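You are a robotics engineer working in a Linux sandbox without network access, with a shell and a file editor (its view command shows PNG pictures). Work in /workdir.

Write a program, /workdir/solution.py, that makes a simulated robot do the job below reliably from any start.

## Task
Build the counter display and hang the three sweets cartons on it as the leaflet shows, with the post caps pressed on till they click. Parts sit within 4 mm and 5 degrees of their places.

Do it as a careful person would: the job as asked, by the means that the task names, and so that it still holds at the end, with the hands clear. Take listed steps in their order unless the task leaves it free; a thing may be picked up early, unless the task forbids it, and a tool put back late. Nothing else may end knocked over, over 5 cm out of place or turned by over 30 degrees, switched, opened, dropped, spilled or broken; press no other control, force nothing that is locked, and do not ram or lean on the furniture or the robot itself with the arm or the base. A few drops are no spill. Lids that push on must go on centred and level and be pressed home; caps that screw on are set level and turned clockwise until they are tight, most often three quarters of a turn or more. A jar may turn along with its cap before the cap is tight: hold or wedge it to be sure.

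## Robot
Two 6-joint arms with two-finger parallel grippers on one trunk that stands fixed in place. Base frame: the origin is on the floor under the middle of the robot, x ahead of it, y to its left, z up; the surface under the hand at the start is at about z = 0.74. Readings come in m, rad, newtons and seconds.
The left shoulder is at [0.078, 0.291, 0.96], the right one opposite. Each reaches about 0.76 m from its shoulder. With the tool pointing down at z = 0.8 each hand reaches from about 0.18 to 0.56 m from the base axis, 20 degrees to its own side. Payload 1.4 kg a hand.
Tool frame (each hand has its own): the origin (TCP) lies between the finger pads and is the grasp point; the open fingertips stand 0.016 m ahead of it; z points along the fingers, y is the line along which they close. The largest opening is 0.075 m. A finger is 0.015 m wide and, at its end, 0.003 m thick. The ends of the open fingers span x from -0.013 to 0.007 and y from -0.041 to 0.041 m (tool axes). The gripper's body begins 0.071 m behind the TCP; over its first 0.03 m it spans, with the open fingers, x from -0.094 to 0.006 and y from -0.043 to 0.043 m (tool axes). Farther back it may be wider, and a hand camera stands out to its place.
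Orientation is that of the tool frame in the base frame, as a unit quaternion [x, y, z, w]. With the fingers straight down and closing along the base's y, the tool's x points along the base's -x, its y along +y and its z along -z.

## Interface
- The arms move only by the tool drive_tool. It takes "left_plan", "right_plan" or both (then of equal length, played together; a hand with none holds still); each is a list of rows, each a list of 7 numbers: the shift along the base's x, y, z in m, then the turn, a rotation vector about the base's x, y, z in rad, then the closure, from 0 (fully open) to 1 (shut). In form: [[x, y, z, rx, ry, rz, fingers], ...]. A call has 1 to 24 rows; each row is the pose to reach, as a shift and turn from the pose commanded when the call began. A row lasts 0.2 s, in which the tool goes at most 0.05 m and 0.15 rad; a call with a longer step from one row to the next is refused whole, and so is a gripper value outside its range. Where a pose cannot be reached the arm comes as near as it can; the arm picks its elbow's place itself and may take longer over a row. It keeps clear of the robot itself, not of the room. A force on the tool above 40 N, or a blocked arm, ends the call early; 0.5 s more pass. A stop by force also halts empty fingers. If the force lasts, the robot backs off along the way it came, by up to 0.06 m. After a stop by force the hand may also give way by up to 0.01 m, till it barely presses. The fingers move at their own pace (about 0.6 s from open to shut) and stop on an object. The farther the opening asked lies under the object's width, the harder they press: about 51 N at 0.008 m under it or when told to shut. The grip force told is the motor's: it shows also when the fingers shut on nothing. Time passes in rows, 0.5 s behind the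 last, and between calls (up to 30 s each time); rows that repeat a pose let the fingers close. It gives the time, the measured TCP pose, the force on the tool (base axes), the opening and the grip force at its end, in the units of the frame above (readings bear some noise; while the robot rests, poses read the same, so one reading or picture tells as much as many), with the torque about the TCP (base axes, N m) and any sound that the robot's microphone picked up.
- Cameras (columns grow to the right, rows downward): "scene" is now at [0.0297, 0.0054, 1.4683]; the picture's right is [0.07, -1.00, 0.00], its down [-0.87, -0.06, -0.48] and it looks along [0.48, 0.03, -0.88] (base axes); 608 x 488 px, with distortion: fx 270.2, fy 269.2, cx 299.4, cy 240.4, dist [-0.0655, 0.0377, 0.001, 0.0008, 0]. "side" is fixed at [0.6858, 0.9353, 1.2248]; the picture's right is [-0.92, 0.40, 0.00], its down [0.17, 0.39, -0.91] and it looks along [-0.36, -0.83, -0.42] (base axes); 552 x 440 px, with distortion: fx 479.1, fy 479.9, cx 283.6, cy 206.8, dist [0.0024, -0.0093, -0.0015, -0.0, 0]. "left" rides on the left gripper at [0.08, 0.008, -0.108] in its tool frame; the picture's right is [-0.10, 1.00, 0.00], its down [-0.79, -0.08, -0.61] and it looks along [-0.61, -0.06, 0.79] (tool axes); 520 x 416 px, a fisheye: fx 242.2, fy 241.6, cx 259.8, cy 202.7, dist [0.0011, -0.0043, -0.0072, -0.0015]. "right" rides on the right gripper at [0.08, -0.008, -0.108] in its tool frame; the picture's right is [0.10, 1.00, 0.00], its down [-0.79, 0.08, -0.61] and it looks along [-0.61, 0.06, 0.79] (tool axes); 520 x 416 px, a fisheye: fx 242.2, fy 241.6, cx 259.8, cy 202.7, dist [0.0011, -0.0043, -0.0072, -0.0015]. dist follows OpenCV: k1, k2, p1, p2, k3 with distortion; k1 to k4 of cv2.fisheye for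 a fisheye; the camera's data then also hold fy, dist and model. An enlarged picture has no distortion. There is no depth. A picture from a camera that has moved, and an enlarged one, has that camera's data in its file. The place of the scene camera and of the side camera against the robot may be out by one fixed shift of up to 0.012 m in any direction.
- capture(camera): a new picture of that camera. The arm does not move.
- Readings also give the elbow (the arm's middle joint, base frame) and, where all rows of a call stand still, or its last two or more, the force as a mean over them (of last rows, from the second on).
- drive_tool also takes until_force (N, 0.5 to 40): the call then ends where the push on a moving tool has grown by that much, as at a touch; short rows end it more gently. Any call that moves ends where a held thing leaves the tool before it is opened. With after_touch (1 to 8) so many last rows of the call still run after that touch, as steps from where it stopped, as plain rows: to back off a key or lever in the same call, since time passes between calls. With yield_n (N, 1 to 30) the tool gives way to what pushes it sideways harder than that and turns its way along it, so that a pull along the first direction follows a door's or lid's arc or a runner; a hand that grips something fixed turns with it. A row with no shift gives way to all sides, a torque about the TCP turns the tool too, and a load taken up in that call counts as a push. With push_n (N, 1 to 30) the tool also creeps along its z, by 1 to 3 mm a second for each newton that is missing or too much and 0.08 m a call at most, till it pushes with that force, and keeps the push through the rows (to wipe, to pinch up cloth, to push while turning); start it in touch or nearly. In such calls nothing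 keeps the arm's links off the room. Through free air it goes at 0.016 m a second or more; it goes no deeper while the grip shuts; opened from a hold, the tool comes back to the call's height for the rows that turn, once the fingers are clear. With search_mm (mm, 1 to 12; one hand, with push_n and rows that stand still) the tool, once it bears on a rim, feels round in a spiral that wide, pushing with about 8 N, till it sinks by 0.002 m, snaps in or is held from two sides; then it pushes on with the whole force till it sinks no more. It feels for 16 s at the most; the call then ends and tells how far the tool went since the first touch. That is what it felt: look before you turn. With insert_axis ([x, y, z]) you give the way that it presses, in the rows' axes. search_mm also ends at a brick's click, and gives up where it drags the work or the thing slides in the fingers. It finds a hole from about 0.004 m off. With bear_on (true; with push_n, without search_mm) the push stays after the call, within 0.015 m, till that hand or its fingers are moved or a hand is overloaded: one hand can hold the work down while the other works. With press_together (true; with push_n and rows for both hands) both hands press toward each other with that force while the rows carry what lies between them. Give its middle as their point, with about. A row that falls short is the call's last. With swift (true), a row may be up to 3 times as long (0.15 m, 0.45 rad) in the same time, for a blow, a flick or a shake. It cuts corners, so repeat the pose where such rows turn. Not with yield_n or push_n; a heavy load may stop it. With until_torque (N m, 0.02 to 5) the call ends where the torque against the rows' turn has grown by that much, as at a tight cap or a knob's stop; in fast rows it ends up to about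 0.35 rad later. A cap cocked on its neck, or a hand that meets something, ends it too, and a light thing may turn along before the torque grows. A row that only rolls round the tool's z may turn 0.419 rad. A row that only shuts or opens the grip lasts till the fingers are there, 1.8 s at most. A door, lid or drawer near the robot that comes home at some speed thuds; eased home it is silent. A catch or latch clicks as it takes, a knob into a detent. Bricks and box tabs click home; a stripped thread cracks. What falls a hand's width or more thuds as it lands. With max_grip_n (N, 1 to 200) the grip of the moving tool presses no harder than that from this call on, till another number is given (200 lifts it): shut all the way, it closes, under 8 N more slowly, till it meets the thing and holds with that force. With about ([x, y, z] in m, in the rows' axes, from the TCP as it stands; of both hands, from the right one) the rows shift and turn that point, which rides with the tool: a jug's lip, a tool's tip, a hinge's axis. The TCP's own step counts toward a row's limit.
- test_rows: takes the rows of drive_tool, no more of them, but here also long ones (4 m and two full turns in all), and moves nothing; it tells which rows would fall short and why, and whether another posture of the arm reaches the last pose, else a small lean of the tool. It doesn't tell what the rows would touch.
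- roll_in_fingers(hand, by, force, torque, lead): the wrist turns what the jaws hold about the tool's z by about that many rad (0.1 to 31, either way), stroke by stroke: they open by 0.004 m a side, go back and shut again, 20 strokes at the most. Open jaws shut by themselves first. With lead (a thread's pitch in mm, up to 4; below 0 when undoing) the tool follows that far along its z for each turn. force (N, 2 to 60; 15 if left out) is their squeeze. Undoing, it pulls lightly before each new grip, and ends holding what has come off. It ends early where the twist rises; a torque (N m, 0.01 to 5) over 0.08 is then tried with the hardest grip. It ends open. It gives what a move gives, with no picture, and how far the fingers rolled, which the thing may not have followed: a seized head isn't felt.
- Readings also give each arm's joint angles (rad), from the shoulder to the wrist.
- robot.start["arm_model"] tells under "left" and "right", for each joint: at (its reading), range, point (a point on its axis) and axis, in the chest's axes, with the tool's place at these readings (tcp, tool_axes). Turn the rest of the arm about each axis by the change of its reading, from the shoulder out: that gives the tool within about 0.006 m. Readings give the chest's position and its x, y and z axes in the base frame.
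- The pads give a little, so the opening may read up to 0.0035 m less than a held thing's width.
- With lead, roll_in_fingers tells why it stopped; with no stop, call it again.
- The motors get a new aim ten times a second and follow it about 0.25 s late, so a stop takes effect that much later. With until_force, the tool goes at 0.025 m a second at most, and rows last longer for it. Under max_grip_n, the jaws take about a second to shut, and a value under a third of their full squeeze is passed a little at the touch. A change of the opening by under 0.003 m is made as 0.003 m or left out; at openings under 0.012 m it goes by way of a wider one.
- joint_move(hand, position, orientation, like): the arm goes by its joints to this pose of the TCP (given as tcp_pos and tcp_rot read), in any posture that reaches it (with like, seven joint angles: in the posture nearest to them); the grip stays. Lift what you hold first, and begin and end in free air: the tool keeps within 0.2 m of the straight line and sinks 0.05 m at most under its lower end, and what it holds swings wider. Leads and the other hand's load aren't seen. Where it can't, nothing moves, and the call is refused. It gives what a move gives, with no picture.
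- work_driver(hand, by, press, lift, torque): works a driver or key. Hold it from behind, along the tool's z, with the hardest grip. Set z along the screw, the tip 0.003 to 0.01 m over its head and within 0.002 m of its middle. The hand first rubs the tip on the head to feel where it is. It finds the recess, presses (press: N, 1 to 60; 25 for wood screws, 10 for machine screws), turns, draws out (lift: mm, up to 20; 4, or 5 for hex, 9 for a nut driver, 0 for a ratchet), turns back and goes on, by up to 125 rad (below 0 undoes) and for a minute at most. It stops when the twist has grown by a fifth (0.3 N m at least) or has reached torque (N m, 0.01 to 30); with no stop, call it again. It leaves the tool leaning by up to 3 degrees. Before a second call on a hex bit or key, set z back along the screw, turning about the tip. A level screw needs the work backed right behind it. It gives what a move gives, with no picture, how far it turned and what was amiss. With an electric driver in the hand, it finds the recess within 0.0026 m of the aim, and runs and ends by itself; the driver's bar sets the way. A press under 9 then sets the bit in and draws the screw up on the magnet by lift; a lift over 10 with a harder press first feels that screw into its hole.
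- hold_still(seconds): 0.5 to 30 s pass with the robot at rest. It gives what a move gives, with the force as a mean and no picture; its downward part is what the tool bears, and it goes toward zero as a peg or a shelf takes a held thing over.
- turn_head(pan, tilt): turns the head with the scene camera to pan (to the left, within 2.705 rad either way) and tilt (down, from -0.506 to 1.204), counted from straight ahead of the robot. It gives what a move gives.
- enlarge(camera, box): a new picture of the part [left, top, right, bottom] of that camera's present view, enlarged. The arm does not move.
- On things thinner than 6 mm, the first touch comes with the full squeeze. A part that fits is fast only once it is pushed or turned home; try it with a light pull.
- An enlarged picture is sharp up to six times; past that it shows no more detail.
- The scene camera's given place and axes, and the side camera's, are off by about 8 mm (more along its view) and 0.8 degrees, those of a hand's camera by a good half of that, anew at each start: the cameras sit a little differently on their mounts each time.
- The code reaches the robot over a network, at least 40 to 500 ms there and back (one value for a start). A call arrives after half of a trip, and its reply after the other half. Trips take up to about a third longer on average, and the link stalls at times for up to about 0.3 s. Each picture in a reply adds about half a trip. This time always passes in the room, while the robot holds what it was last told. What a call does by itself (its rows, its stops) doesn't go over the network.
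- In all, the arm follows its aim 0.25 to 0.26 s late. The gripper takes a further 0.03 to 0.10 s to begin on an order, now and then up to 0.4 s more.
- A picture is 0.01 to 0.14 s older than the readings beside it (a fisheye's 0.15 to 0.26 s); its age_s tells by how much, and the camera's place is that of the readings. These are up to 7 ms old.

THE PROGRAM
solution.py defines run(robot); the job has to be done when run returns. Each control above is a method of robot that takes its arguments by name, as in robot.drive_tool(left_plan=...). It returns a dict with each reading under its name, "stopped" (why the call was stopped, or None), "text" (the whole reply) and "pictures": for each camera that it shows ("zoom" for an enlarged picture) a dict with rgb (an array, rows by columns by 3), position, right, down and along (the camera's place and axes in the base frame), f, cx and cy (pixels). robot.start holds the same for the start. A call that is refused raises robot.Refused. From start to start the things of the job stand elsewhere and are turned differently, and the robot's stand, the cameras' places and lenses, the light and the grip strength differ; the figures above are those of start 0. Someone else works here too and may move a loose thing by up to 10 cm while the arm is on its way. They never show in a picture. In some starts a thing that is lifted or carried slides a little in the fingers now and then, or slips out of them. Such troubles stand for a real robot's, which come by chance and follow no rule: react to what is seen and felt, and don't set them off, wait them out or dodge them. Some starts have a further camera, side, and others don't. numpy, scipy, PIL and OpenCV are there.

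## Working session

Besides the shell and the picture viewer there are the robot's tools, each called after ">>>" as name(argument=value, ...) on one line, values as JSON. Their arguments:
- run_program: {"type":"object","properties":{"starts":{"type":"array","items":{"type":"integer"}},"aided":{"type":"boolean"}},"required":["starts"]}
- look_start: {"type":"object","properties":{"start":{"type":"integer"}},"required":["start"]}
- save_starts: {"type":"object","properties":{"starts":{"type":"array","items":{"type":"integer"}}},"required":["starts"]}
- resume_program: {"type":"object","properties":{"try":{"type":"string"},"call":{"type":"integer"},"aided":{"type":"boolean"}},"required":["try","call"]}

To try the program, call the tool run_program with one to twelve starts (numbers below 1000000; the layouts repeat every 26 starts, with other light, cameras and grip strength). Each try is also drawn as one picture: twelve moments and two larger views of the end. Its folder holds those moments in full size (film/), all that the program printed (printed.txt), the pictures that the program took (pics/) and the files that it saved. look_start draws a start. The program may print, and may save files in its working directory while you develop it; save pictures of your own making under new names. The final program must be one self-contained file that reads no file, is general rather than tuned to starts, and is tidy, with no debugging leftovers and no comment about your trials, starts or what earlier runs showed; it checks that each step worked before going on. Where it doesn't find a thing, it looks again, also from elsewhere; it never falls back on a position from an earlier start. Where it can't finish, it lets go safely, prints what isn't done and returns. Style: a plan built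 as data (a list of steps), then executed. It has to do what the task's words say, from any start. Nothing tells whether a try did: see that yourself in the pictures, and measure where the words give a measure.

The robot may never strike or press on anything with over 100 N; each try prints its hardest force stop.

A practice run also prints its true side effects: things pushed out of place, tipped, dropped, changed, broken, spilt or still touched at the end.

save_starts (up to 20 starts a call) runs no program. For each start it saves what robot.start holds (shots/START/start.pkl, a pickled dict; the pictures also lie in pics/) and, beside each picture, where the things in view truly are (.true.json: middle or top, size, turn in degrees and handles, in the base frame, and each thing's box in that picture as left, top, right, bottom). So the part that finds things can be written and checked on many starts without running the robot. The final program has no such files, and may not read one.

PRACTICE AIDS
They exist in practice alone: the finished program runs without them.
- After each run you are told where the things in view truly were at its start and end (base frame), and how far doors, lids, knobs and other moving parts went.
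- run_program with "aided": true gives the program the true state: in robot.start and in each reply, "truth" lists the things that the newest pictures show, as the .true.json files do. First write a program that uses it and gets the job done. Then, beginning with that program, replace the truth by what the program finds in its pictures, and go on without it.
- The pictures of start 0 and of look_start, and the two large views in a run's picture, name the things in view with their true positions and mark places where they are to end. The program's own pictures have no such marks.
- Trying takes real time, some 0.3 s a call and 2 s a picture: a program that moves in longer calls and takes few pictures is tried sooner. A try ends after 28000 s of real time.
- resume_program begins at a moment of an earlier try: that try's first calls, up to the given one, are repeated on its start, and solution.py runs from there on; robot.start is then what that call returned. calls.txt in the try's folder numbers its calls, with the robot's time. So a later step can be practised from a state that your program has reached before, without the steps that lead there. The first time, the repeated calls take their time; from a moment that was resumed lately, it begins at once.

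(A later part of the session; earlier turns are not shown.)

>>> run_program(starts=[299,300,301,302,303,304,305,306,307,309,310,311], aided=true)

```text
start 299: the program ran to its end; ended at 1566 s after 844 calls; force stops 0; side effects: none; picture: runs/028_start299/film.png
truly, at the start (base frame, m): grooved post middle [0.56, -0.25, 0.874], turned -90.0 degrees; grooved post middle [0.56, -0.34, 0.874], turned -90.0 degrees; plain pegboard middle [0.435, 0.295, 0.784], turned -90.0 degrees; notched pegboard middle [0.525, 0.295, 0.791], turned -90.0 degrees; header sign middle [0.345, 0.295, 0.774], turned -90.0 degrees; display hook middle [0.438, -0.24, 0.781], turned -90.0 degrees; red sweets carton middle [0.324, -0.408, 0.797], turned 138.0 degrees; display hook middle [0.438, -0.31, 0.781], turned -90.0 degrees; yellow sweets carton middle [0.327, -0.031, 0.797], turned -75.0 degrees; display hook middle [0.438, -0.38, 0.781], turned -90.0 degrees; pink sweets carton middle [0.4, -0.539, 0.757], turned -176.0 degrees; post cap middle [0.292, 0.067, 0.757], turned -169.0 degrees; post cap middle [0.282, 0.161, 0.757], turned 83.0 degrees; stand board middle [0.435, -0.02, 0.769], turned -90.0 degrees; stand foot middle [0.465, -0.02, 0.771], turned -90.0 degrees
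truly, at the end (base frame, m): grooved post middle [0.489, 0.1, 0.884], turned -90.0 degrees; grooved post middle [0.489, -0.14, 0.884], turned -90.0 degrees; plain pegboard middle [0.49, -0.019, 0.829], turned -90.0 degrees; notched pegboard middle [0.489, -0.02, 0.906], turned -90.0 degrees; header sign middle [0.488, -0.019, 0.974], turned -90.0 degrees; display hook middle [0.461, 0.051, 0.922], turned -90.0 degrees; red sweets carton middle [0.452, 0.052, 0.872], turned 89.0 degrees; display hook middle [0.461, -0.019, 0.922], turned -90.0 degrees; yellow sweets carton middle [0.451, -0.019, 0.872], turned 89.0 degrees; display hook middle [0.461, -0.09, 0.922], turned -90.0 degrees; pink sweets carton middle [0.45, -0.09, 0.872], turned -89.0 degrees; post cap middle [0.488, -0.14, 1.009], turned 90.0 degrees; post cap middle [0.488, 0.1, 1.009], turned 90.0 degrees
Setback: the plain pegboard slipped out of the right hand.
Setback: there is no way to get at the plain pegboard.
Setback: there is no way to get at the plain pegboard.
Setback: the hook slipped out of the right hand.
Setback: the cap slipped out of the right hand.
Setback: the cap is not where it was.
Setback: the cap is not where it was.
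Setback: the red carton slipped out of the right hand.

start 300: the program ran to its end; ended at 879 s after 586 calls; force stops 0; side effects: none; picture: runs/028_start300/film.png
truly, at the start (base frame, m): grooved post middle [0.51, -0.2, 0.874], turned -90.0 degrees; grooved post middle [0.51, -0.29, 0.874], turned -90.0 degrees; plain pegboard middle [0.385, 0.345, 0.784], turned -90.0 degrees; notched pegboard middle [0.475, 0.345, 0.791], turned -90.0 degrees; header sign middle [0.295, 0.345, 0.774], turned -90.0 degrees; display hook middle [0.388, -0.19, 0.781], turned -90.0 degrees; red sweets carton middle [0.545, -0.12, 0.797], turned 29.0 degrees; display hook middle [0.388, -0.26, 0.781], turned -90.0 degrees; yellow sweets carton middle [0.496, -0.348, 0.797], turned 159.0 degrees; display hook middle [0.388, -0.33, 0.781], turned -90.0 degrees; pink sweets carton middle [0.285, -0.274, 0.797], turned 150.0 degrees; post cap middle [0.293, 0.101, 0.757], turned -73.0 degrees; post cap middle [0.572, 0.048, 0.754], turned 137.0 degrees; stand board middle [0.385, 0.03, 0.769], turned -90.0 degrees; stand foot middle [0.415, 0.03, 0.771], turned -90.0 degrees
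truly, at the end (base frame, m): grooved post middle [0.438, 0.15, 0.884], turned -90.0 degrees; grooved post middle [0.438, -0.09, 0.884], turned -90.0 degrees; plain pegboard middle [0.439, 0.03, 0.829], turned -90.0 degrees; notched pegboard middle [0.438, 0.031, 0.906], turned -90.0 degrees; header sign middle [0.436, 0.03, 0.974], turned 90.0 degrees; display hook middle [0.409, 0.101, 0.922], turned -90.0 degrees; red sweets carton middle [0.4, 0.101, 0.871], turned -89.0 degrees; display hook middle [0.41, 0.032, 0.922], turned -90.0 degrees; yellow sweets carton middle [0.401, 0.032, 0.872], turned 89.0 degrees; display hook middle [0.41, -0.039, 0.922], turned -90.0 degrees; pink sweets carton middle [0.403, -0.039, 0.872], turned -91.0 degrees; post cap middle [0.436, 0.15, 1.009], turned 90.0 degrees; post cap middle [0.436, -0.09, 1.009], turned -90.0 degrees

start 301: the program ran to its end; ended at 752 s after 540 calls; force stops 0; side effects: none; picture: runs/028_start301/film.png
truly, at the start (base frame, m): grooved post middle [0.56, -0.1, 0.874], turned -90.0 degrees; grooved post middle [0.56, -0.19, 0.874], turned -90.0 degrees; plain pegboard middle [0.435, 0.445, 0.784], turned -90.0 degrees; notched pegboard middle [0.525, 0.445, 0.791], turned -90.0 degrees; header sign middle [0.345, 0.445, 0.774], turned -90.0 degrees; display hook middle [0.438, -0.09, 0.781], turned -90.0 degrees; red sweets carton middle [0.262, -0.024, 0.797], turned -10.0 degrees; display hook middle [0.438, -0.16, 0.781], turned -90.0 degrees; yellow sweets carton middle [0.335, 0.021, 0.797], turned 136.0 degrees; display hook middle [0.438, -0.23, 0.781], turned -90.0 degrees; pink sweets carton middle [0.296, -0.305, 0.797], turned 79.0 degrees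; post cap middle [0.356, 0.242, 0.757], turned -50.0 degrees; post cap middle [0.566, -0.017, 0.757], turned 150.0 degrees; stand board middle [0.435, 0.13, 0.769], turned -90.0 degrees; stand foot middle [0.465, 0.13, 0.771], turned -90.0 degrees
truly, at the end (base frame, m): grooved post middle [0.489, 0.25, 0.884], turned -90.0 degrees; grooved post middle [0.489, 0.01, 0.884], turned -90.0 degrees; plain pegboard middle [0.49, 0.129, 0.829], turned 90.0 degrees; notched pegboard middle [0.489, 0.131, 0.906], turned -90.0 degrees; header sign middle [0.488, 0.13, 0.974], turned -90.0 degrees; display hook middle [0.461, 0.202, 0.922], turned -90.0 degrees; red sweets carton middle [0.45, 0.202, 0.872], turned 92.0 degrees; display hook middle [0.461, 0.132, 0.922], turned -90.0 degrees; yellow sweets carton middle [0.453, 0.132, 0.872], turned 92.0 degrees; display hook middle [0.461, 0.061, 0.922], turned -90.0 degrees; pink sweets carton middle [0.452, 0.061, 0.872], turned -90.0 degrees; post cap middle [0.488, 0.01, 1.009], turned -90.0 degrees; post cap middle [0.488, 0.25, 1.009], turned -90.0 degrees

start 302: the program ran to its end; ended at 952 s after 470 calls; force stops 0; side effects: none; picture: runs/028_start302/film.png
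truly, at the start (base frame, m): grooved post middle [0.51, -0.2, 0.874], turned -90.0 degrees; grooved post middle [0.51, -0.29, 0.874], turned -90.0 degrees; plain pegboard middle [0.385, 0.345, 0.784], turned -90.0 degrees; notched pegboard middle [0.475, 0.345, 0.791], turned -90.0 degrees; header sign middle [0.295, 0.345, 0.774], turned -90.0 degrees; display hook middle [0.388, -0.19, 0.781], turned -90.0 degrees; red sweets carton middle [0.267, -0.027, 0.797], turned 176.0 degrees; display hook middle [0.388, -0.26, 0.781], turned -90.0 degrees; yellow sweets carton middle [0.32, -0.496, 0.757], turned 156.0 degrees; display hook middle [0.388, -0.33, 0.781], turned -90.0 degrees; pink sweets carton middle [0.242, -0.3, 0.797], turned -114.0 degrees; post cap middle [0.285, 0.184, 0.757], turned -16.0 degrees; post cap middle [0.55, -0.148, 0.757], turned 148.0 degrees; stand board middle [0.385, 0.03, 0.769], turned -90.0 degrees; stand foot middle [0.415, 0.03, 0.771], turned -90.0 degrees
truly, at the end (base frame, m): grooved post middle [0.44, 0.15, 0.884], turned -90.0 degrees; grooved post middle [0.44, -0.09, 0.884], turned -90.0 degrees; plain pegboard middle [0.44, 0.029, 0.829], turned 90.0 degrees; notched pegboard middle [0.463, 0.06, 0.801], turned -96.0 degrees; header sign middle [0.295, 0.345, 0.774], turned -90.0 degrees; display hook middle [0.387, -0.19, 0.78], turned -90.0 degrees; red sweets carton middle [0.498, -0.373, 0.797], turned 102.0 degrees; display hook middle [0.387, -0.26, 0.78], turned -90.0 degrees; yellow sweets carton middle [0.385, 0.236, 0.797], turned -16.0 degrees; display hook middle [0.387, -0.33, 0.78], turned -90.0 degrees; pink sweets carton middle [0.524, 0.408, 0.797], turned 87.0 degrees; post cap middle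 [0.285, 0.184, 0.757], turned -16.0 degrees; post cap middle [0.55, -0.148, 0.757], turned 148.0 degrees
Setback: the notched pegboard slipped out of the left hand.
Setback: the notched pegboard is not where it was.
Setback: the notched pegboard is not where it was.
Setback: no notched is to be found.
Setback: the notched pegboard is not where it was.
Setback: the notched pegboard is not where it was.
Not done: the notched pegboard into the grooves.
Not done: the left hook into its notch.
Not done: the middle hook into its notch.
Not done: the right hook into its notch.
Not done: the sign into the grooves.
Not done: the left cap onto its post.
Not done: the left cap pressed till it clicks.
Not done: the right cap onto its post.
Not done: the right cap pressed till it clicks.
Not done: the red carton onto the left hook.
Not done: the yellow carton onto the middle hook.
Not done: the pink carton onto the right hook.

start 303: the program ran to its end; ended at 916 s after 676 calls; force stops 0; side effects: none; picture: runs/028_start303/film.png
truly, at the start (base frame, m): grooved post middle [0.56, -0.2, 0.874], turned -90.0 degrees; grooved post middle [0.56, -0.29, 0.874], turned -90.0 degrees; plain pegboard middle [0.435, 0.345, 0.784], turned -90.0 degrees; notched pegboard middle [0.525, 0.345, 0.791], turned -90.0 degrees; header sign middle [0.345, 0.345, 0.774], turned -90.0 degrees; display hook middle [0.438, -0.19, 0.781], turned -90.0 degrees; red sweets carton middle [0.528, -0.378, 0.797], turned 46.0 degrees; display hook middle [0.438, -0.26, 0.781], turned -90.0 degrees; yellow sweets carton middle [0.286, -0.071, 0.797], turned 145.0 degrees; display hook middle [0.438, -0.33, 0.781], turned -90.0 degrees; pink sweets carton middle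 [0.681, -0.253, 0.757], turned -90.0 degrees; post cap middle [0.244, -0.244, 0.752], turned 91.0 degrees; post cap middle [0.342, -0.165, 0.757], turned 118.0 degrees; stand board middle [0.435, 0.03, 0.769], turned -90.0 degrees; stand foot middle [0.465, 0.03, 0.771], turned -90.0 degrees
truly, at the end (base frame, m): grooved post middle [0.488, 0.15, 0.884], turned -90.0 degrees; grooved post middle [0.489, -0.09, 0.884], turned -90.0 degrees; plain pegboard middle [0.489, 0.03, 0.829], turned 90.0 degrees; notched pegboard middle [0.488, 0.031, 0.906], turned -90.0 degrees; header sign middle [0.487, 0.029, 0.974], turned -90.0 degrees; display hook middle [0.46, 0.102, 0.922], turned -90.0 degrees; red sweets carton middle [0.452, 0.102, 0.872], turned -91.0 degrees; display hook middle [0.46, 0.031, 0.922], turned -90.0 degrees; yellow sweets carton middle [0.453, 0.031, 0.872], turned -91.0 degrees; display hook middle [0.46, -0.039, 0.922], turned -90.0 degrees; pink sweets carton middle [0.454, -0.039, 0.872], turned -90.0 degrees; post cap middle [0.487, -0.09, 1.009], turned -90.0 degrees; post cap middle [0.487, 0.15, 1.009], turned -90.0 degrees
Setback: the right hand did not get hold of the cap.
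Setback: the red carton slipped out of the right hand.
Setback: the red carton slipped out of the right hand.

start 304: the program ran to its end; ended at 1019 s after 566 calls; force stops 0; side effects: none; picture: runs/028_start304/film.png
truly, at the start (base frame, m): grooved post middle [0.51, -0.15, 0.874], turned -90.0 degrees; grooved post middle [0.51, -0.24, 0.874], turned -90.0 degrees; plain pegboard middle [0.385, 0.395, 0.784], turned -90.0 degrees; notched pegboard middle [0.475, 0.395, 0.791], turned -90.0 degrees; header sign middle [0.295, 0.395, 0.774], turned -90.0 degrees; display hook middle [0.388, -0.14, 0.781], turned -90.0 degrees; red sweets carton middle [0.3, -0.293, 0.797], turned -95.0 degrees; display hook middle [0.388, -0.21, 0.781], turned -90.0 degrees; yellow sweets carton middle [0.216, -0.104, 0.797], turned -29.0 degrees; display hook middle [0.388, -0.28, 0.781], turned -90.0 degrees; pink sweets carton middle [0.41, -0.33, 0.797], turned -4.0 degrees; post cap middle [0.332, 0.439, 0.757], turned 12.0 degrees; post cap middle [0.533, -0.099, 0.757], turned -51.0 degrees; stand board middle [0.385, 0.08, 0.769], turned -90.0 degrees; stand foot middle [0.415, 0.08, 0.771], turned -90.0 degrees
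truly, at the end (base frame, m): grooved post middle [0.439, 0.2, 0.884], turned -90.0 degrees; grooved post middle [0.439, -0.04, 0.884], turned -90.0 degrees; plain pegboard middle [0.44, 0.08, 0.829], turned -90.0 degrees; notched pegboard middle [0.439, 0.081, 0.906], turned -90.0 degrees; header sign middle [0.438, 0.081, 0.974], turned 90.0 degrees; display hook middle [0.411, 0.152, 0.922], turned -90.0 degrees; red sweets carton middle [0.402, 0.152, 0.872], turned 87.0 degrees; display hook middle [0.411, 0.081, 0.922], turned -90.0 degrees; yellow sweets carton middle [0.405, 0.08, 0.872], turned 91.0 degrees; display hook middle [0.411, 0.011, 0.922], turned -90.0 degrees; pink sweets carton middle [0.406, 0.01, 0.872], turned -90.0 degrees; post cap middle [0.438, 0.2, 1.009], turned 91.0 degrees; post cap middle [0.438, -0.04, 1.009], turned -90.0 degrees

start 305: the program ran to its end; ended at 1101 s after 613 calls; force stops 0; side effects: none; picture: runs/028_start305/film.png
truly, at the start (base frame, m): grooved post middle [0.46, -0.1, 0.874], turned -90.0 degrees; grooved post middle [0.46, -0.19, 0.874], turned -90.0 degrees; plain pegboard middle [0.335, 0.445, 0.784], turned -90.0 degrees; notched pegboard middle [0.425, 0.445, 0.791], turned -90.0 degrees; header sign middle [0.245, 0.445, 0.774], turned -90.0 degrees; display hook middle [0.338, -0.09, 0.781], turned -90.0 degrees; red sweets carton middle [0.574, -0.015, 0.757], turned -114.0 degrees; display hook middle [0.338, -0.16, 0.781], turned -90.0 degrees; yellow sweets carton middle [0.265, -0.395, 0.757], turned -157.0 degrees; display hook middle [0.338, -0.23, 0.781], turned -90.0 degrees; pink sweets carton middle [0.256, -0.196, 0.797], turned -84.0 degrees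; post cap middle [0.463, 0.225, 0.757], turned 146.0 degrees; post cap middle [0.19, 0.22, 0.757], turned -49.0 degrees; stand foot middle [0.365, 0.13, 0.771], turned -90.0 degrees; stand board middle [0.335, 0.13, 0.769], turned -90.0 degrees; leaflet middle [0.646, 0.408, 0.873], turned -93.0 degrees
truly, at the end (base frame, m): grooved post middle [0.389, 0.25, 0.884], turned -90.0 degrees; grooved post middle [0.389, 0.01, 0.884], turned -90.0 degrees; plain pegboard middle [0.39, 0.129, 0.829], turned 90.0 degrees; notched pegboard middle [0.389, 0.13, 0.906], turned -90.0 degrees; header sign middle [0.388, 0.129, 0.974], turned 90.0 degrees; display hook middle [0.361, 0.2, 0.922], turned -90.0 degrees; red sweets carton middle [0.351, 0.2, 0.872], turned -91.0 degrees; display hook middle [0.361, 0.13, 0.922], turned -90.0 degrees; yellow sweets carton middle [0.352, 0.13, 0.872], turned -90.0 degrees; display hook middle [0.361, 0.06, 0.922], turned -90.0 degrees; pink sweets carton middle [0.354, 0.06, 0.872], turned -90.0 degrees; post cap middle [0.389, 0.25, 1.009], turned 90.0 degrees; post cap middle [0.389, 0.01, 1.009], turned 90.0 degrees

start 306: the program ran to its end; ended at 1700 s after 684 calls; force stops 1, the hardest at 40 N; side effects: orange lead was pushed out of place; picture: runs/028_start306/film.png
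truly, at the start (base frame, m): grooved post middle [0.56, -0.2, 0.874], turned -90.0 degrees; grooved post middle [0.56, -0.29, 0.874], turned -90.0 degrees; plain pegboard middle [0.435, 0.345, 0.784], turned -90.0 degrees; notched pegboard middle [0.525, 0.345, 0.791], turned -90.0 degrees; header sign middle [0.345, 0.345, 0.774], turned -90.0 degrees; display hook middle [0.438, -0.19, 0.781], turned -90.0 degrees; red sweets carton middle [0.279, -0.095, 0.797], turned 93.0 degrees; display hook middle [0.438, -0.26, 0.781], turned -90.0 degrees; yellow sweets carton middle [0.42, -0.376, 0.797], turned -5.0 degrees; display hook middle [0.438, -0.33, 0.781], turned -90.0 degrees; pink sweets carton middle [0.523, -0.382, 0.797], turned 2.0 degrees; post cap middle [0.358, 0.014, 0.757], turned 77.0 degrees; post cap middle [0.295, -0.35, 0.757], turned 145.0 degrees; stand board middle [0.435, 0.03, 0.769], turned -90.0 degrees; stand foot middle [0.465, 0.03, 0.771], turned -90.0 degrees
truly, at the end (base frame, m): grooved post middle [0.485, 0.152, 0.874], turned -89.0 degrees; grooved post middle [0.534, 0.029, 0.874], turned -85.0 degrees; plain pegboard middle [0.337, 0.65, 0.784], turned -85.0 degrees; notched pegboard middle [0.433, 0.656, 0.792], turned -85.0 degrees; header sign middle [0.25, 0.642, 0.774], turned -85.0 degrees; display hook middle [0.39, 0.123, 0.78], turned -85.0 degrees; red sweets carton middle [0.223, 0.199, 0.797], turned 99.0 degrees; display hook middle [0.396, 0.055, 0.78], turned -85.0 degrees; yellow sweets carton middle [0.39, -0.066, 0.797], turned 1.0 degrees; display hook middle [0.402, -0.014, 0.78], turned -85.0 degrees; pink sweets carton middle [0.492, -0.076, 0.797], turned 5.0 degrees; post cap middle [0.292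, 0.313, 0.757], turned 82.0 degrees; post cap middle [0.264, -0.054, 0.757], turned 151.0 degrees; stand board middle [0.368, 0.336, 0.769], turned -85.0 degrees; stand foot middle [0.398, 0.339, 0.771], turned -85.0 degrees
Setback: the right arm did not get through: stopped in row 6 (right hand): the force on the tool passed its limit at 40 N (the readings are from after the stop); the commanded pose is now the measured one.
Setback: the right arm did not get through: None.
Setback: the right arm did not get through: None.
Setback: the pink carton is not where it was.
Setback: the pink carton is not where it was.
Setback: the post is not where it was.
Setback: the pink carton is not where it was.
Setback: the post is not where it was.
Setback: the post is not where it was.
Setback: no post is to be found.
Setback: the pink carton is not where it was.
Setback: no post is to be found.
Setback: no post is to be found.
Not done: the right post into the foot.
Not done: the plain pegboard into the grooves.
Not done: the notched pegboard into the grooves.
Not done: the left hook into its notch.
Not done: the middle hook into its notch.
Not done: the right hook into its notch.
Not done: the sign into the grooves.
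Not done: the left cap onto its post.
Not done: the left cap pressed till it clicks.
Not done: the right cap onto its post.
Not done: the right cap pressed till it clicks.
Not done: the red carton onto the left hook.
Not done: the yellow carton onto the middle hook.
Not done: the pink carton onto the right hook.

start 307: the program ran to its end; ended at 834 s after 551 calls; force stops 0; side effects: none; picture: runs/028_start307/film.png
truly, at the start (base frame, m): grooved post middle [0.56, -0.3, 0.874], turned -90.0 degrees; grooved post middle [0.56, -0.39, 0.874], turned -90.0 degrees; plain pegboard middle [0.435, 0.245, 0.784], turned -90.0 degrees; notched pegboard middle [0.525, 0.245, 0.791], turned -90.0 degrees; header sign middle [0.345, 0.245, 0.774], turned -90.0 degrees; display hook middle [0.438, -0.29, 0.781], turned -90.0 degrees; red sweets carton middle [0.324, -0.19, 0.797], turned -93.0 degrees; display hook middle [0.438, -0.36, 0.781], turned -90.0 degrees; yellow sweets carton middle [0.293, -0.362, 0.797], turned 147.0 degrees; display hook middle [0.438, -0.43, 0.781], turned -90.0 degrees; pink sweets carton middle [0.326, -0.115, 0.797], turned -178.0 degrees; post cap middle [0.246, -0.055, 0.753], turned 9.0 degrees; post cap middle [0.345, 0.001, 0.757], turned -79.0 degrees; stand board middle [0.435, -0.07, 0.769], turned -90.0 degrees; stand foot middle [0.465, -0.07, 0.771], turned -90.0 degrees
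truly, at the end (base frame, m): grooved post middle [0.489, 0.05, 0.884], turned -90.0 degrees; grooved post middle [0.489, -0.19, 0.884], turned -90.0 degrees; plain pegboard middle [0.49, -0.071, 0.829], turned -90.0 degrees; notched pegboard middle [0.489, -0.069, 0.906], turned -90.0 degrees; header sign middle [0.488, -0.07, 0.974], turned -90.0 degrees; display hook middle [0.461, 0.001, 0.922], turned -90.0 degrees; red sweets carton middle [0.451, 0.001, 0.872], turned 91.0 degrees; display hook middle [0.461, -0.069, 0.922], turned -90.0 degrees; yellow sweets carton middle [0.451, -0.068, 0.872], turned 85.0 degrees; display hook middle [0.461, -0.14, 0.922], turned -90.0 degrees; pink sweets carton middle [0.451, -0.14, 0.872], turned -90.0 degrees; post cap middle [0.488, -0.19, 1.009], turned 90.0 degrees; post cap middle [0.488, 0.05, 1.009], turned -90.0 degrees

start 309: the program ran to its end; ended at 947 s after 454 calls; force stops 0; side effects: stand hook2 on the floor; picture: runs/028_start309/film.png
truly, at the start (base frame, m): grooved post middle [0.56, -0.2, 0.874], turned -90.0 degrees; grooved post middle [0.56, -0.29, 0.874], turned -90.0 degrees; plain pegboard middle [0.435, 0.345, 0.784], turned -90.0 degrees; notched pegboard middle [0.525, 0.345, 0.791], turned -90.0 degrees; header sign middle [0.345, 0.345, 0.774], turned -90.0 degrees; display hook middle [0.438, -0.19, 0.781], turned -90.0 degrees; red sweets carton middle [0.308, -0.187, 0.797], turned -114.0 degrees; display hook middle [0.438, -0.26, 0.781], turned -90.0 degrees; yellow sweets carton middle [0.263, -0.337, 0.797], turned -52.0 degrees; display hook middle [0.438, -0.33, 0.781], turned -90.0 degrees; pink sweets carton middle [0.338, -0.39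, 0.797], turned -145.0 degrees; post cap middle [0.277, -0.048, 0.757], turned 112.0 degrees; post cap middle [0.308, 0.016, 0.757], turned -171.0 degrees; stand board middle [0.435, 0.03, 0.769], turned -90.0 degrees; stand foot middle [0.465, 0.03, 0.771], turned -90.0 degrees
truly, at the end (base frame, m): grooved post middle [0.49, 0.15, 0.884], turned -90.0 degrees; grooved post middle [0.49, -0.09, 0.884], turned -90.0 degrees; plain pegboard middle [0.49, 0.029, 0.829], turned -90.0 degrees; notched pegboard middle [0.489, 0.03, 0.906], turned -90.0 degrees; header sign middle [0.345, 0.345, 0.774], turned -90.0 degrees; display hook middle [0.462, 0.1, 0.922], turned -90.0 degrees; red sweets carton middle [0.308, -0.187, 0.797], turned -114.0 degrees; display hook middle [0.462, 0.03, 0.922], turned -90.0 degrees; yellow sweets carton middle [0.263, -0.337, 0.797], turned -52.0 degrees; display hook middle [-0.016, -0.458, 0.01], turned 114.0 degrees; pink sweets carton middle [0.338, -0.39, 0.797], turned -145.0 degrees; post cap middle [0.277, -0.048, 0.757], turned 112.0 degrees; post cap middle [0.308, 0.016, 0.757], turned -171.0 degrees
Setback: the hook slipped out of the left hand.
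Setback: the hook is not where it was.
Setback: the hook is not where it was.
Setback: the hook is not where it was.
Setback: the hook is not where it was.
Setback: the hook is not where it was.
Setback: the hook is not where it was.
Setback: the hook is not where it was.
Not done: the right hook into its notch.
Not done: the sign into the grooves.
Not done: the left cap onto its post.
Not done: the left cap pressed till it clicks.
Not done: the right cap onto its post.
Not done: the right cap pressed till it clicks.
Not done: the red carton onto the left hook.
Not done: the yellow carton onto the middle hook.
Not done: the pink carton onto the right hook.

start 310: the program ran to its end; ended at 873 s after 550 calls; force stops 0; side effects: none; picture: runs/028_start310/film.png
truly, at the start (base frame, m): grooved post middle [0.56, -0.1, 0.874], turned -90.0 degrees; grooved post middle [0.56, -0.19, 0.874], turned -90.0 degrees; plain pegboard middle [0.435, 0.445, 0.784], turned -90.0 degrees; notched pegboard middle [0.525, 0.445, 0.791], turned -90.0 degrees; header sign middle [0.345, 0.445, 0.774], turned -90.0 degrees; display hook middle [0.438, -0.09, 0.781], turned -90.0 degrees; red sweets carton middle [0.589, -0.029, 0.797], turned -92.0 degrees; display hook middle [0.438, -0.16, 0.781], turned -90.0 degrees; yellow sweets carton middle [0.262, -0.125, 0.797], turned 155.0 degrees; display hook middle [0.438, -0.23, 0.781], turned -90.0 degrees; pink sweets carton middle [0.341, 0.009, 0.797], turned -130.0 degrees; post cap middle [0.369, 0.111, 0.757], turned 85.0 degrees; post cap middle [0.339, -0.17, 0.757], turned 103.0 degrees; stand board middle [0.435, 0.13, 0.769], turned -90.0 degrees; stand foot middle [0.465, 0.13, 0.771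], turned -90.0 degrees
truly, at the end (base frame, m): grooved post middle [0.489, 0.25, 0.884], turned -90.0 degrees; grooved post middle [0.489, 0.01, 0.884], turned -90.0 degrees; plain pegboard middle [0.49, 0.13, 0.829], turned 90.0 degrees; notched pegboard middle [0.489, 0.131, 0.906], turned -90.0 degrees; header sign middle [0.488, 0.131, 0.974], turned -90.0 degrees; display hook middle [0.461, 0.201, 0.922], turned -90.0 degrees; red sweets carton middle [0.453, 0.202, 0.872], turned -88.0 degrees; display hook middle [0.461, 0.131, 0.922], turned -90.0 degrees; yellow sweets carton middle [0.452, 0.131, 0.872], turned 92.0 degrees; display hook middle [0.461, 0.06, 0.922], turned -90.0 degrees; pink sweets carton middle [0.452, 0.06, 0.872], turned -90.0 degrees; post cap middle [0.488, 0.25, 1.009], turned 90.0 degrees; post cap middle [0.488, 0.01, 1.009], turned 90.0 degrees

start 311: the program ran to its end; ended at 780 s after 637 calls; force stops 0; side effects: none; picture: runs/028_start311/film.png
truly, at the start (base frame, m): grooved post middle [0.61, -0.25, 0.874], turned -90.0 degrees; grooved post middle [0.61, -0.34, 0.874], turned -90.0 degrees; plain pegboard middle [0.485, 0.295, 0.784], turned -90.0 degrees; notched pegboard middle [0.575, 0.295, 0.791], turned -90.0 degrees; header sign middle [0.395, 0.295, 0.774], turned -90.0 degrees; display hook middle [0.488, -0.24, 0.781], turned -90.0 degrees; red sweets carton middle [0.36, -0.319, 0.797], turned 168.0 degrees; display hook middle [0.488, -0.31, 0.781], turned -90.0 degrees; yellow sweets carton middle [0.349, -0.489, 0.794], turned -106.0 degrees; display hook middle [0.488, -0.38, 0.781], turned -90.0 degrees; pink sweets carton middle [0.386, -0.529, 0.757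], turned 146.0 degrees; post cap middle [0.359, 0.252, 0.757], turned -156.0 degrees; post cap middle [0.368, -0.102, 0.757], turned -116.0 degrees; stand board middle [0.485, -0.02, 0.769], turned -90.0 degrees; stand foot middle [0.515, -0.02, 0.771], turned -90.0 degrees
truly, at the end (base frame, m): grooved post middle [0.54, 0.1, 0.884], turned -90.0 degrees; grooved post middle [0.54, -0.14, 0.884], turned -90.0 degrees; plain pegboard middle [0.54, -0.021, 0.829], turned 90.0 degrees; notched pegboard middle [0.54, -0.019, 0.906], turned -90.0 degrees; header sign middle [0.54, -0.021, 0.974], turned -90.0 degrees; display hook middle [0.512, 0.051, 0.922], turned -90.0 degrees; red sweets carton middle [0.348, -0.032, 0.766], turned 171.0 degrees; display hook middle [0.512, -0.019, 0.922], turned -90.0 degrees; yellow sweets carton middle [0.349, -0.49, 0.794], turned -106.0 degrees; display hook middle [0.512, -0.089, 0.922], turned -90.0 degrees; pink sweets carton middle [0.386, -0.529, 0.757], turned 146.0 degrees; post cap middle [0.54, 0.1, 1.009], turned 90.0 degrees; post cap middle [0.54, -0.14, 1.009], turned -90.0 degrees
Setback: the red carton is not to be made out in the left hand.
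Setback: the red carton is not to be made out in the left hand.
Setback: the red carton is not to be made out in the left hand.
Setback: the red carton is not to be made out in the left hand.
Setback: the red carton is not to be made out in the left hand.
Setback: the red carton is not to be made out in the left hand.
Setback: the red carton is not to be made out in the left hand.
Setback: the red carton is not to be made out in the left hand.
Not done: the red carton onto the left hook.
Not done: the yellow carton onto the middle hook.
Not done: the pink carton onto the right hook.
```

```bash
cd /workdir; ls runs | tail -15; wc -l src/*; cat dev/tr.sh; cat dev/sum.sh
```

```text
026_start296
026_start297
027_start292
028_start299
028_start300
028_start301
028_start302
028_start303
028_start304
028_start305
028_start306
028_start307
028_start309
028_start310
028_start311
      0 src/__pycache__
    147 src/a_geometry.py
    245 src/b_shapes.py
    740 src/c_planning.py
    234 src/d_vision.py
    466 src/e_finding.py
    318 src/f_robot.py
    685 src/g_job.py
   2835 total
#!/bin/bash
# tr.sh RUN FROM TO : trace lines between call numbers
awk -v a=$2 -v b=$3 '{n=substr($1,2)+0} n>=a&&n<=b' /workdir/runs/$1/trace.txt | sed 's/stopped in row/STOP/; s/ (\(left\|right\) hand): the force on the tool changed.*//; s/ dq .*//; s/  */ /g; s/\/[0-9]*\]/]/; s/, /,/g' | cut -c1-${4:-190}
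#!/bin/bash
# sum.sh GLOB : compact summary of runs
for d in /workdir/runs/$1; do s=${d##*start}; echo "== ${d##*/} layout $((s%26)) last: $(tail -1 $d/trace.txt | cut -d']' -f1)] $(grep -v Setback $d/printed.txt | tr '\n' ' ' | cut -c1-200)"
grep -h "probe\|leg \|entered\|TROUBLE\|gone\|rub end\|seek\|FLIP\|blocker\|out of reach\|stopped in\| None  " $d/trace.txt | sed 's/^\[\([0-9]*\) [^]]*\] */\1 /' | awk '
$2=="leg"{s=$0; sub(/.*-> /,"",s); sub(/ \[.*/,"",s); k=$3">"s; if(k!=last) printf " | %s %s",$1,k; last=k; next}
$2=="probe"{if($3<6||bad){printf " %s",$3; bad=($3<6)}; next} $2=="entered"{if($3>3.5) printf " E%s",$3; next}
$2=="drive"{ if($0~/out of reach/) printf " <%s REACH>",$1; else printf " <%s STOP>",$1; next}
{printf " <%s>",substr($0,1,80); last=""} END{print ""}'; done
```

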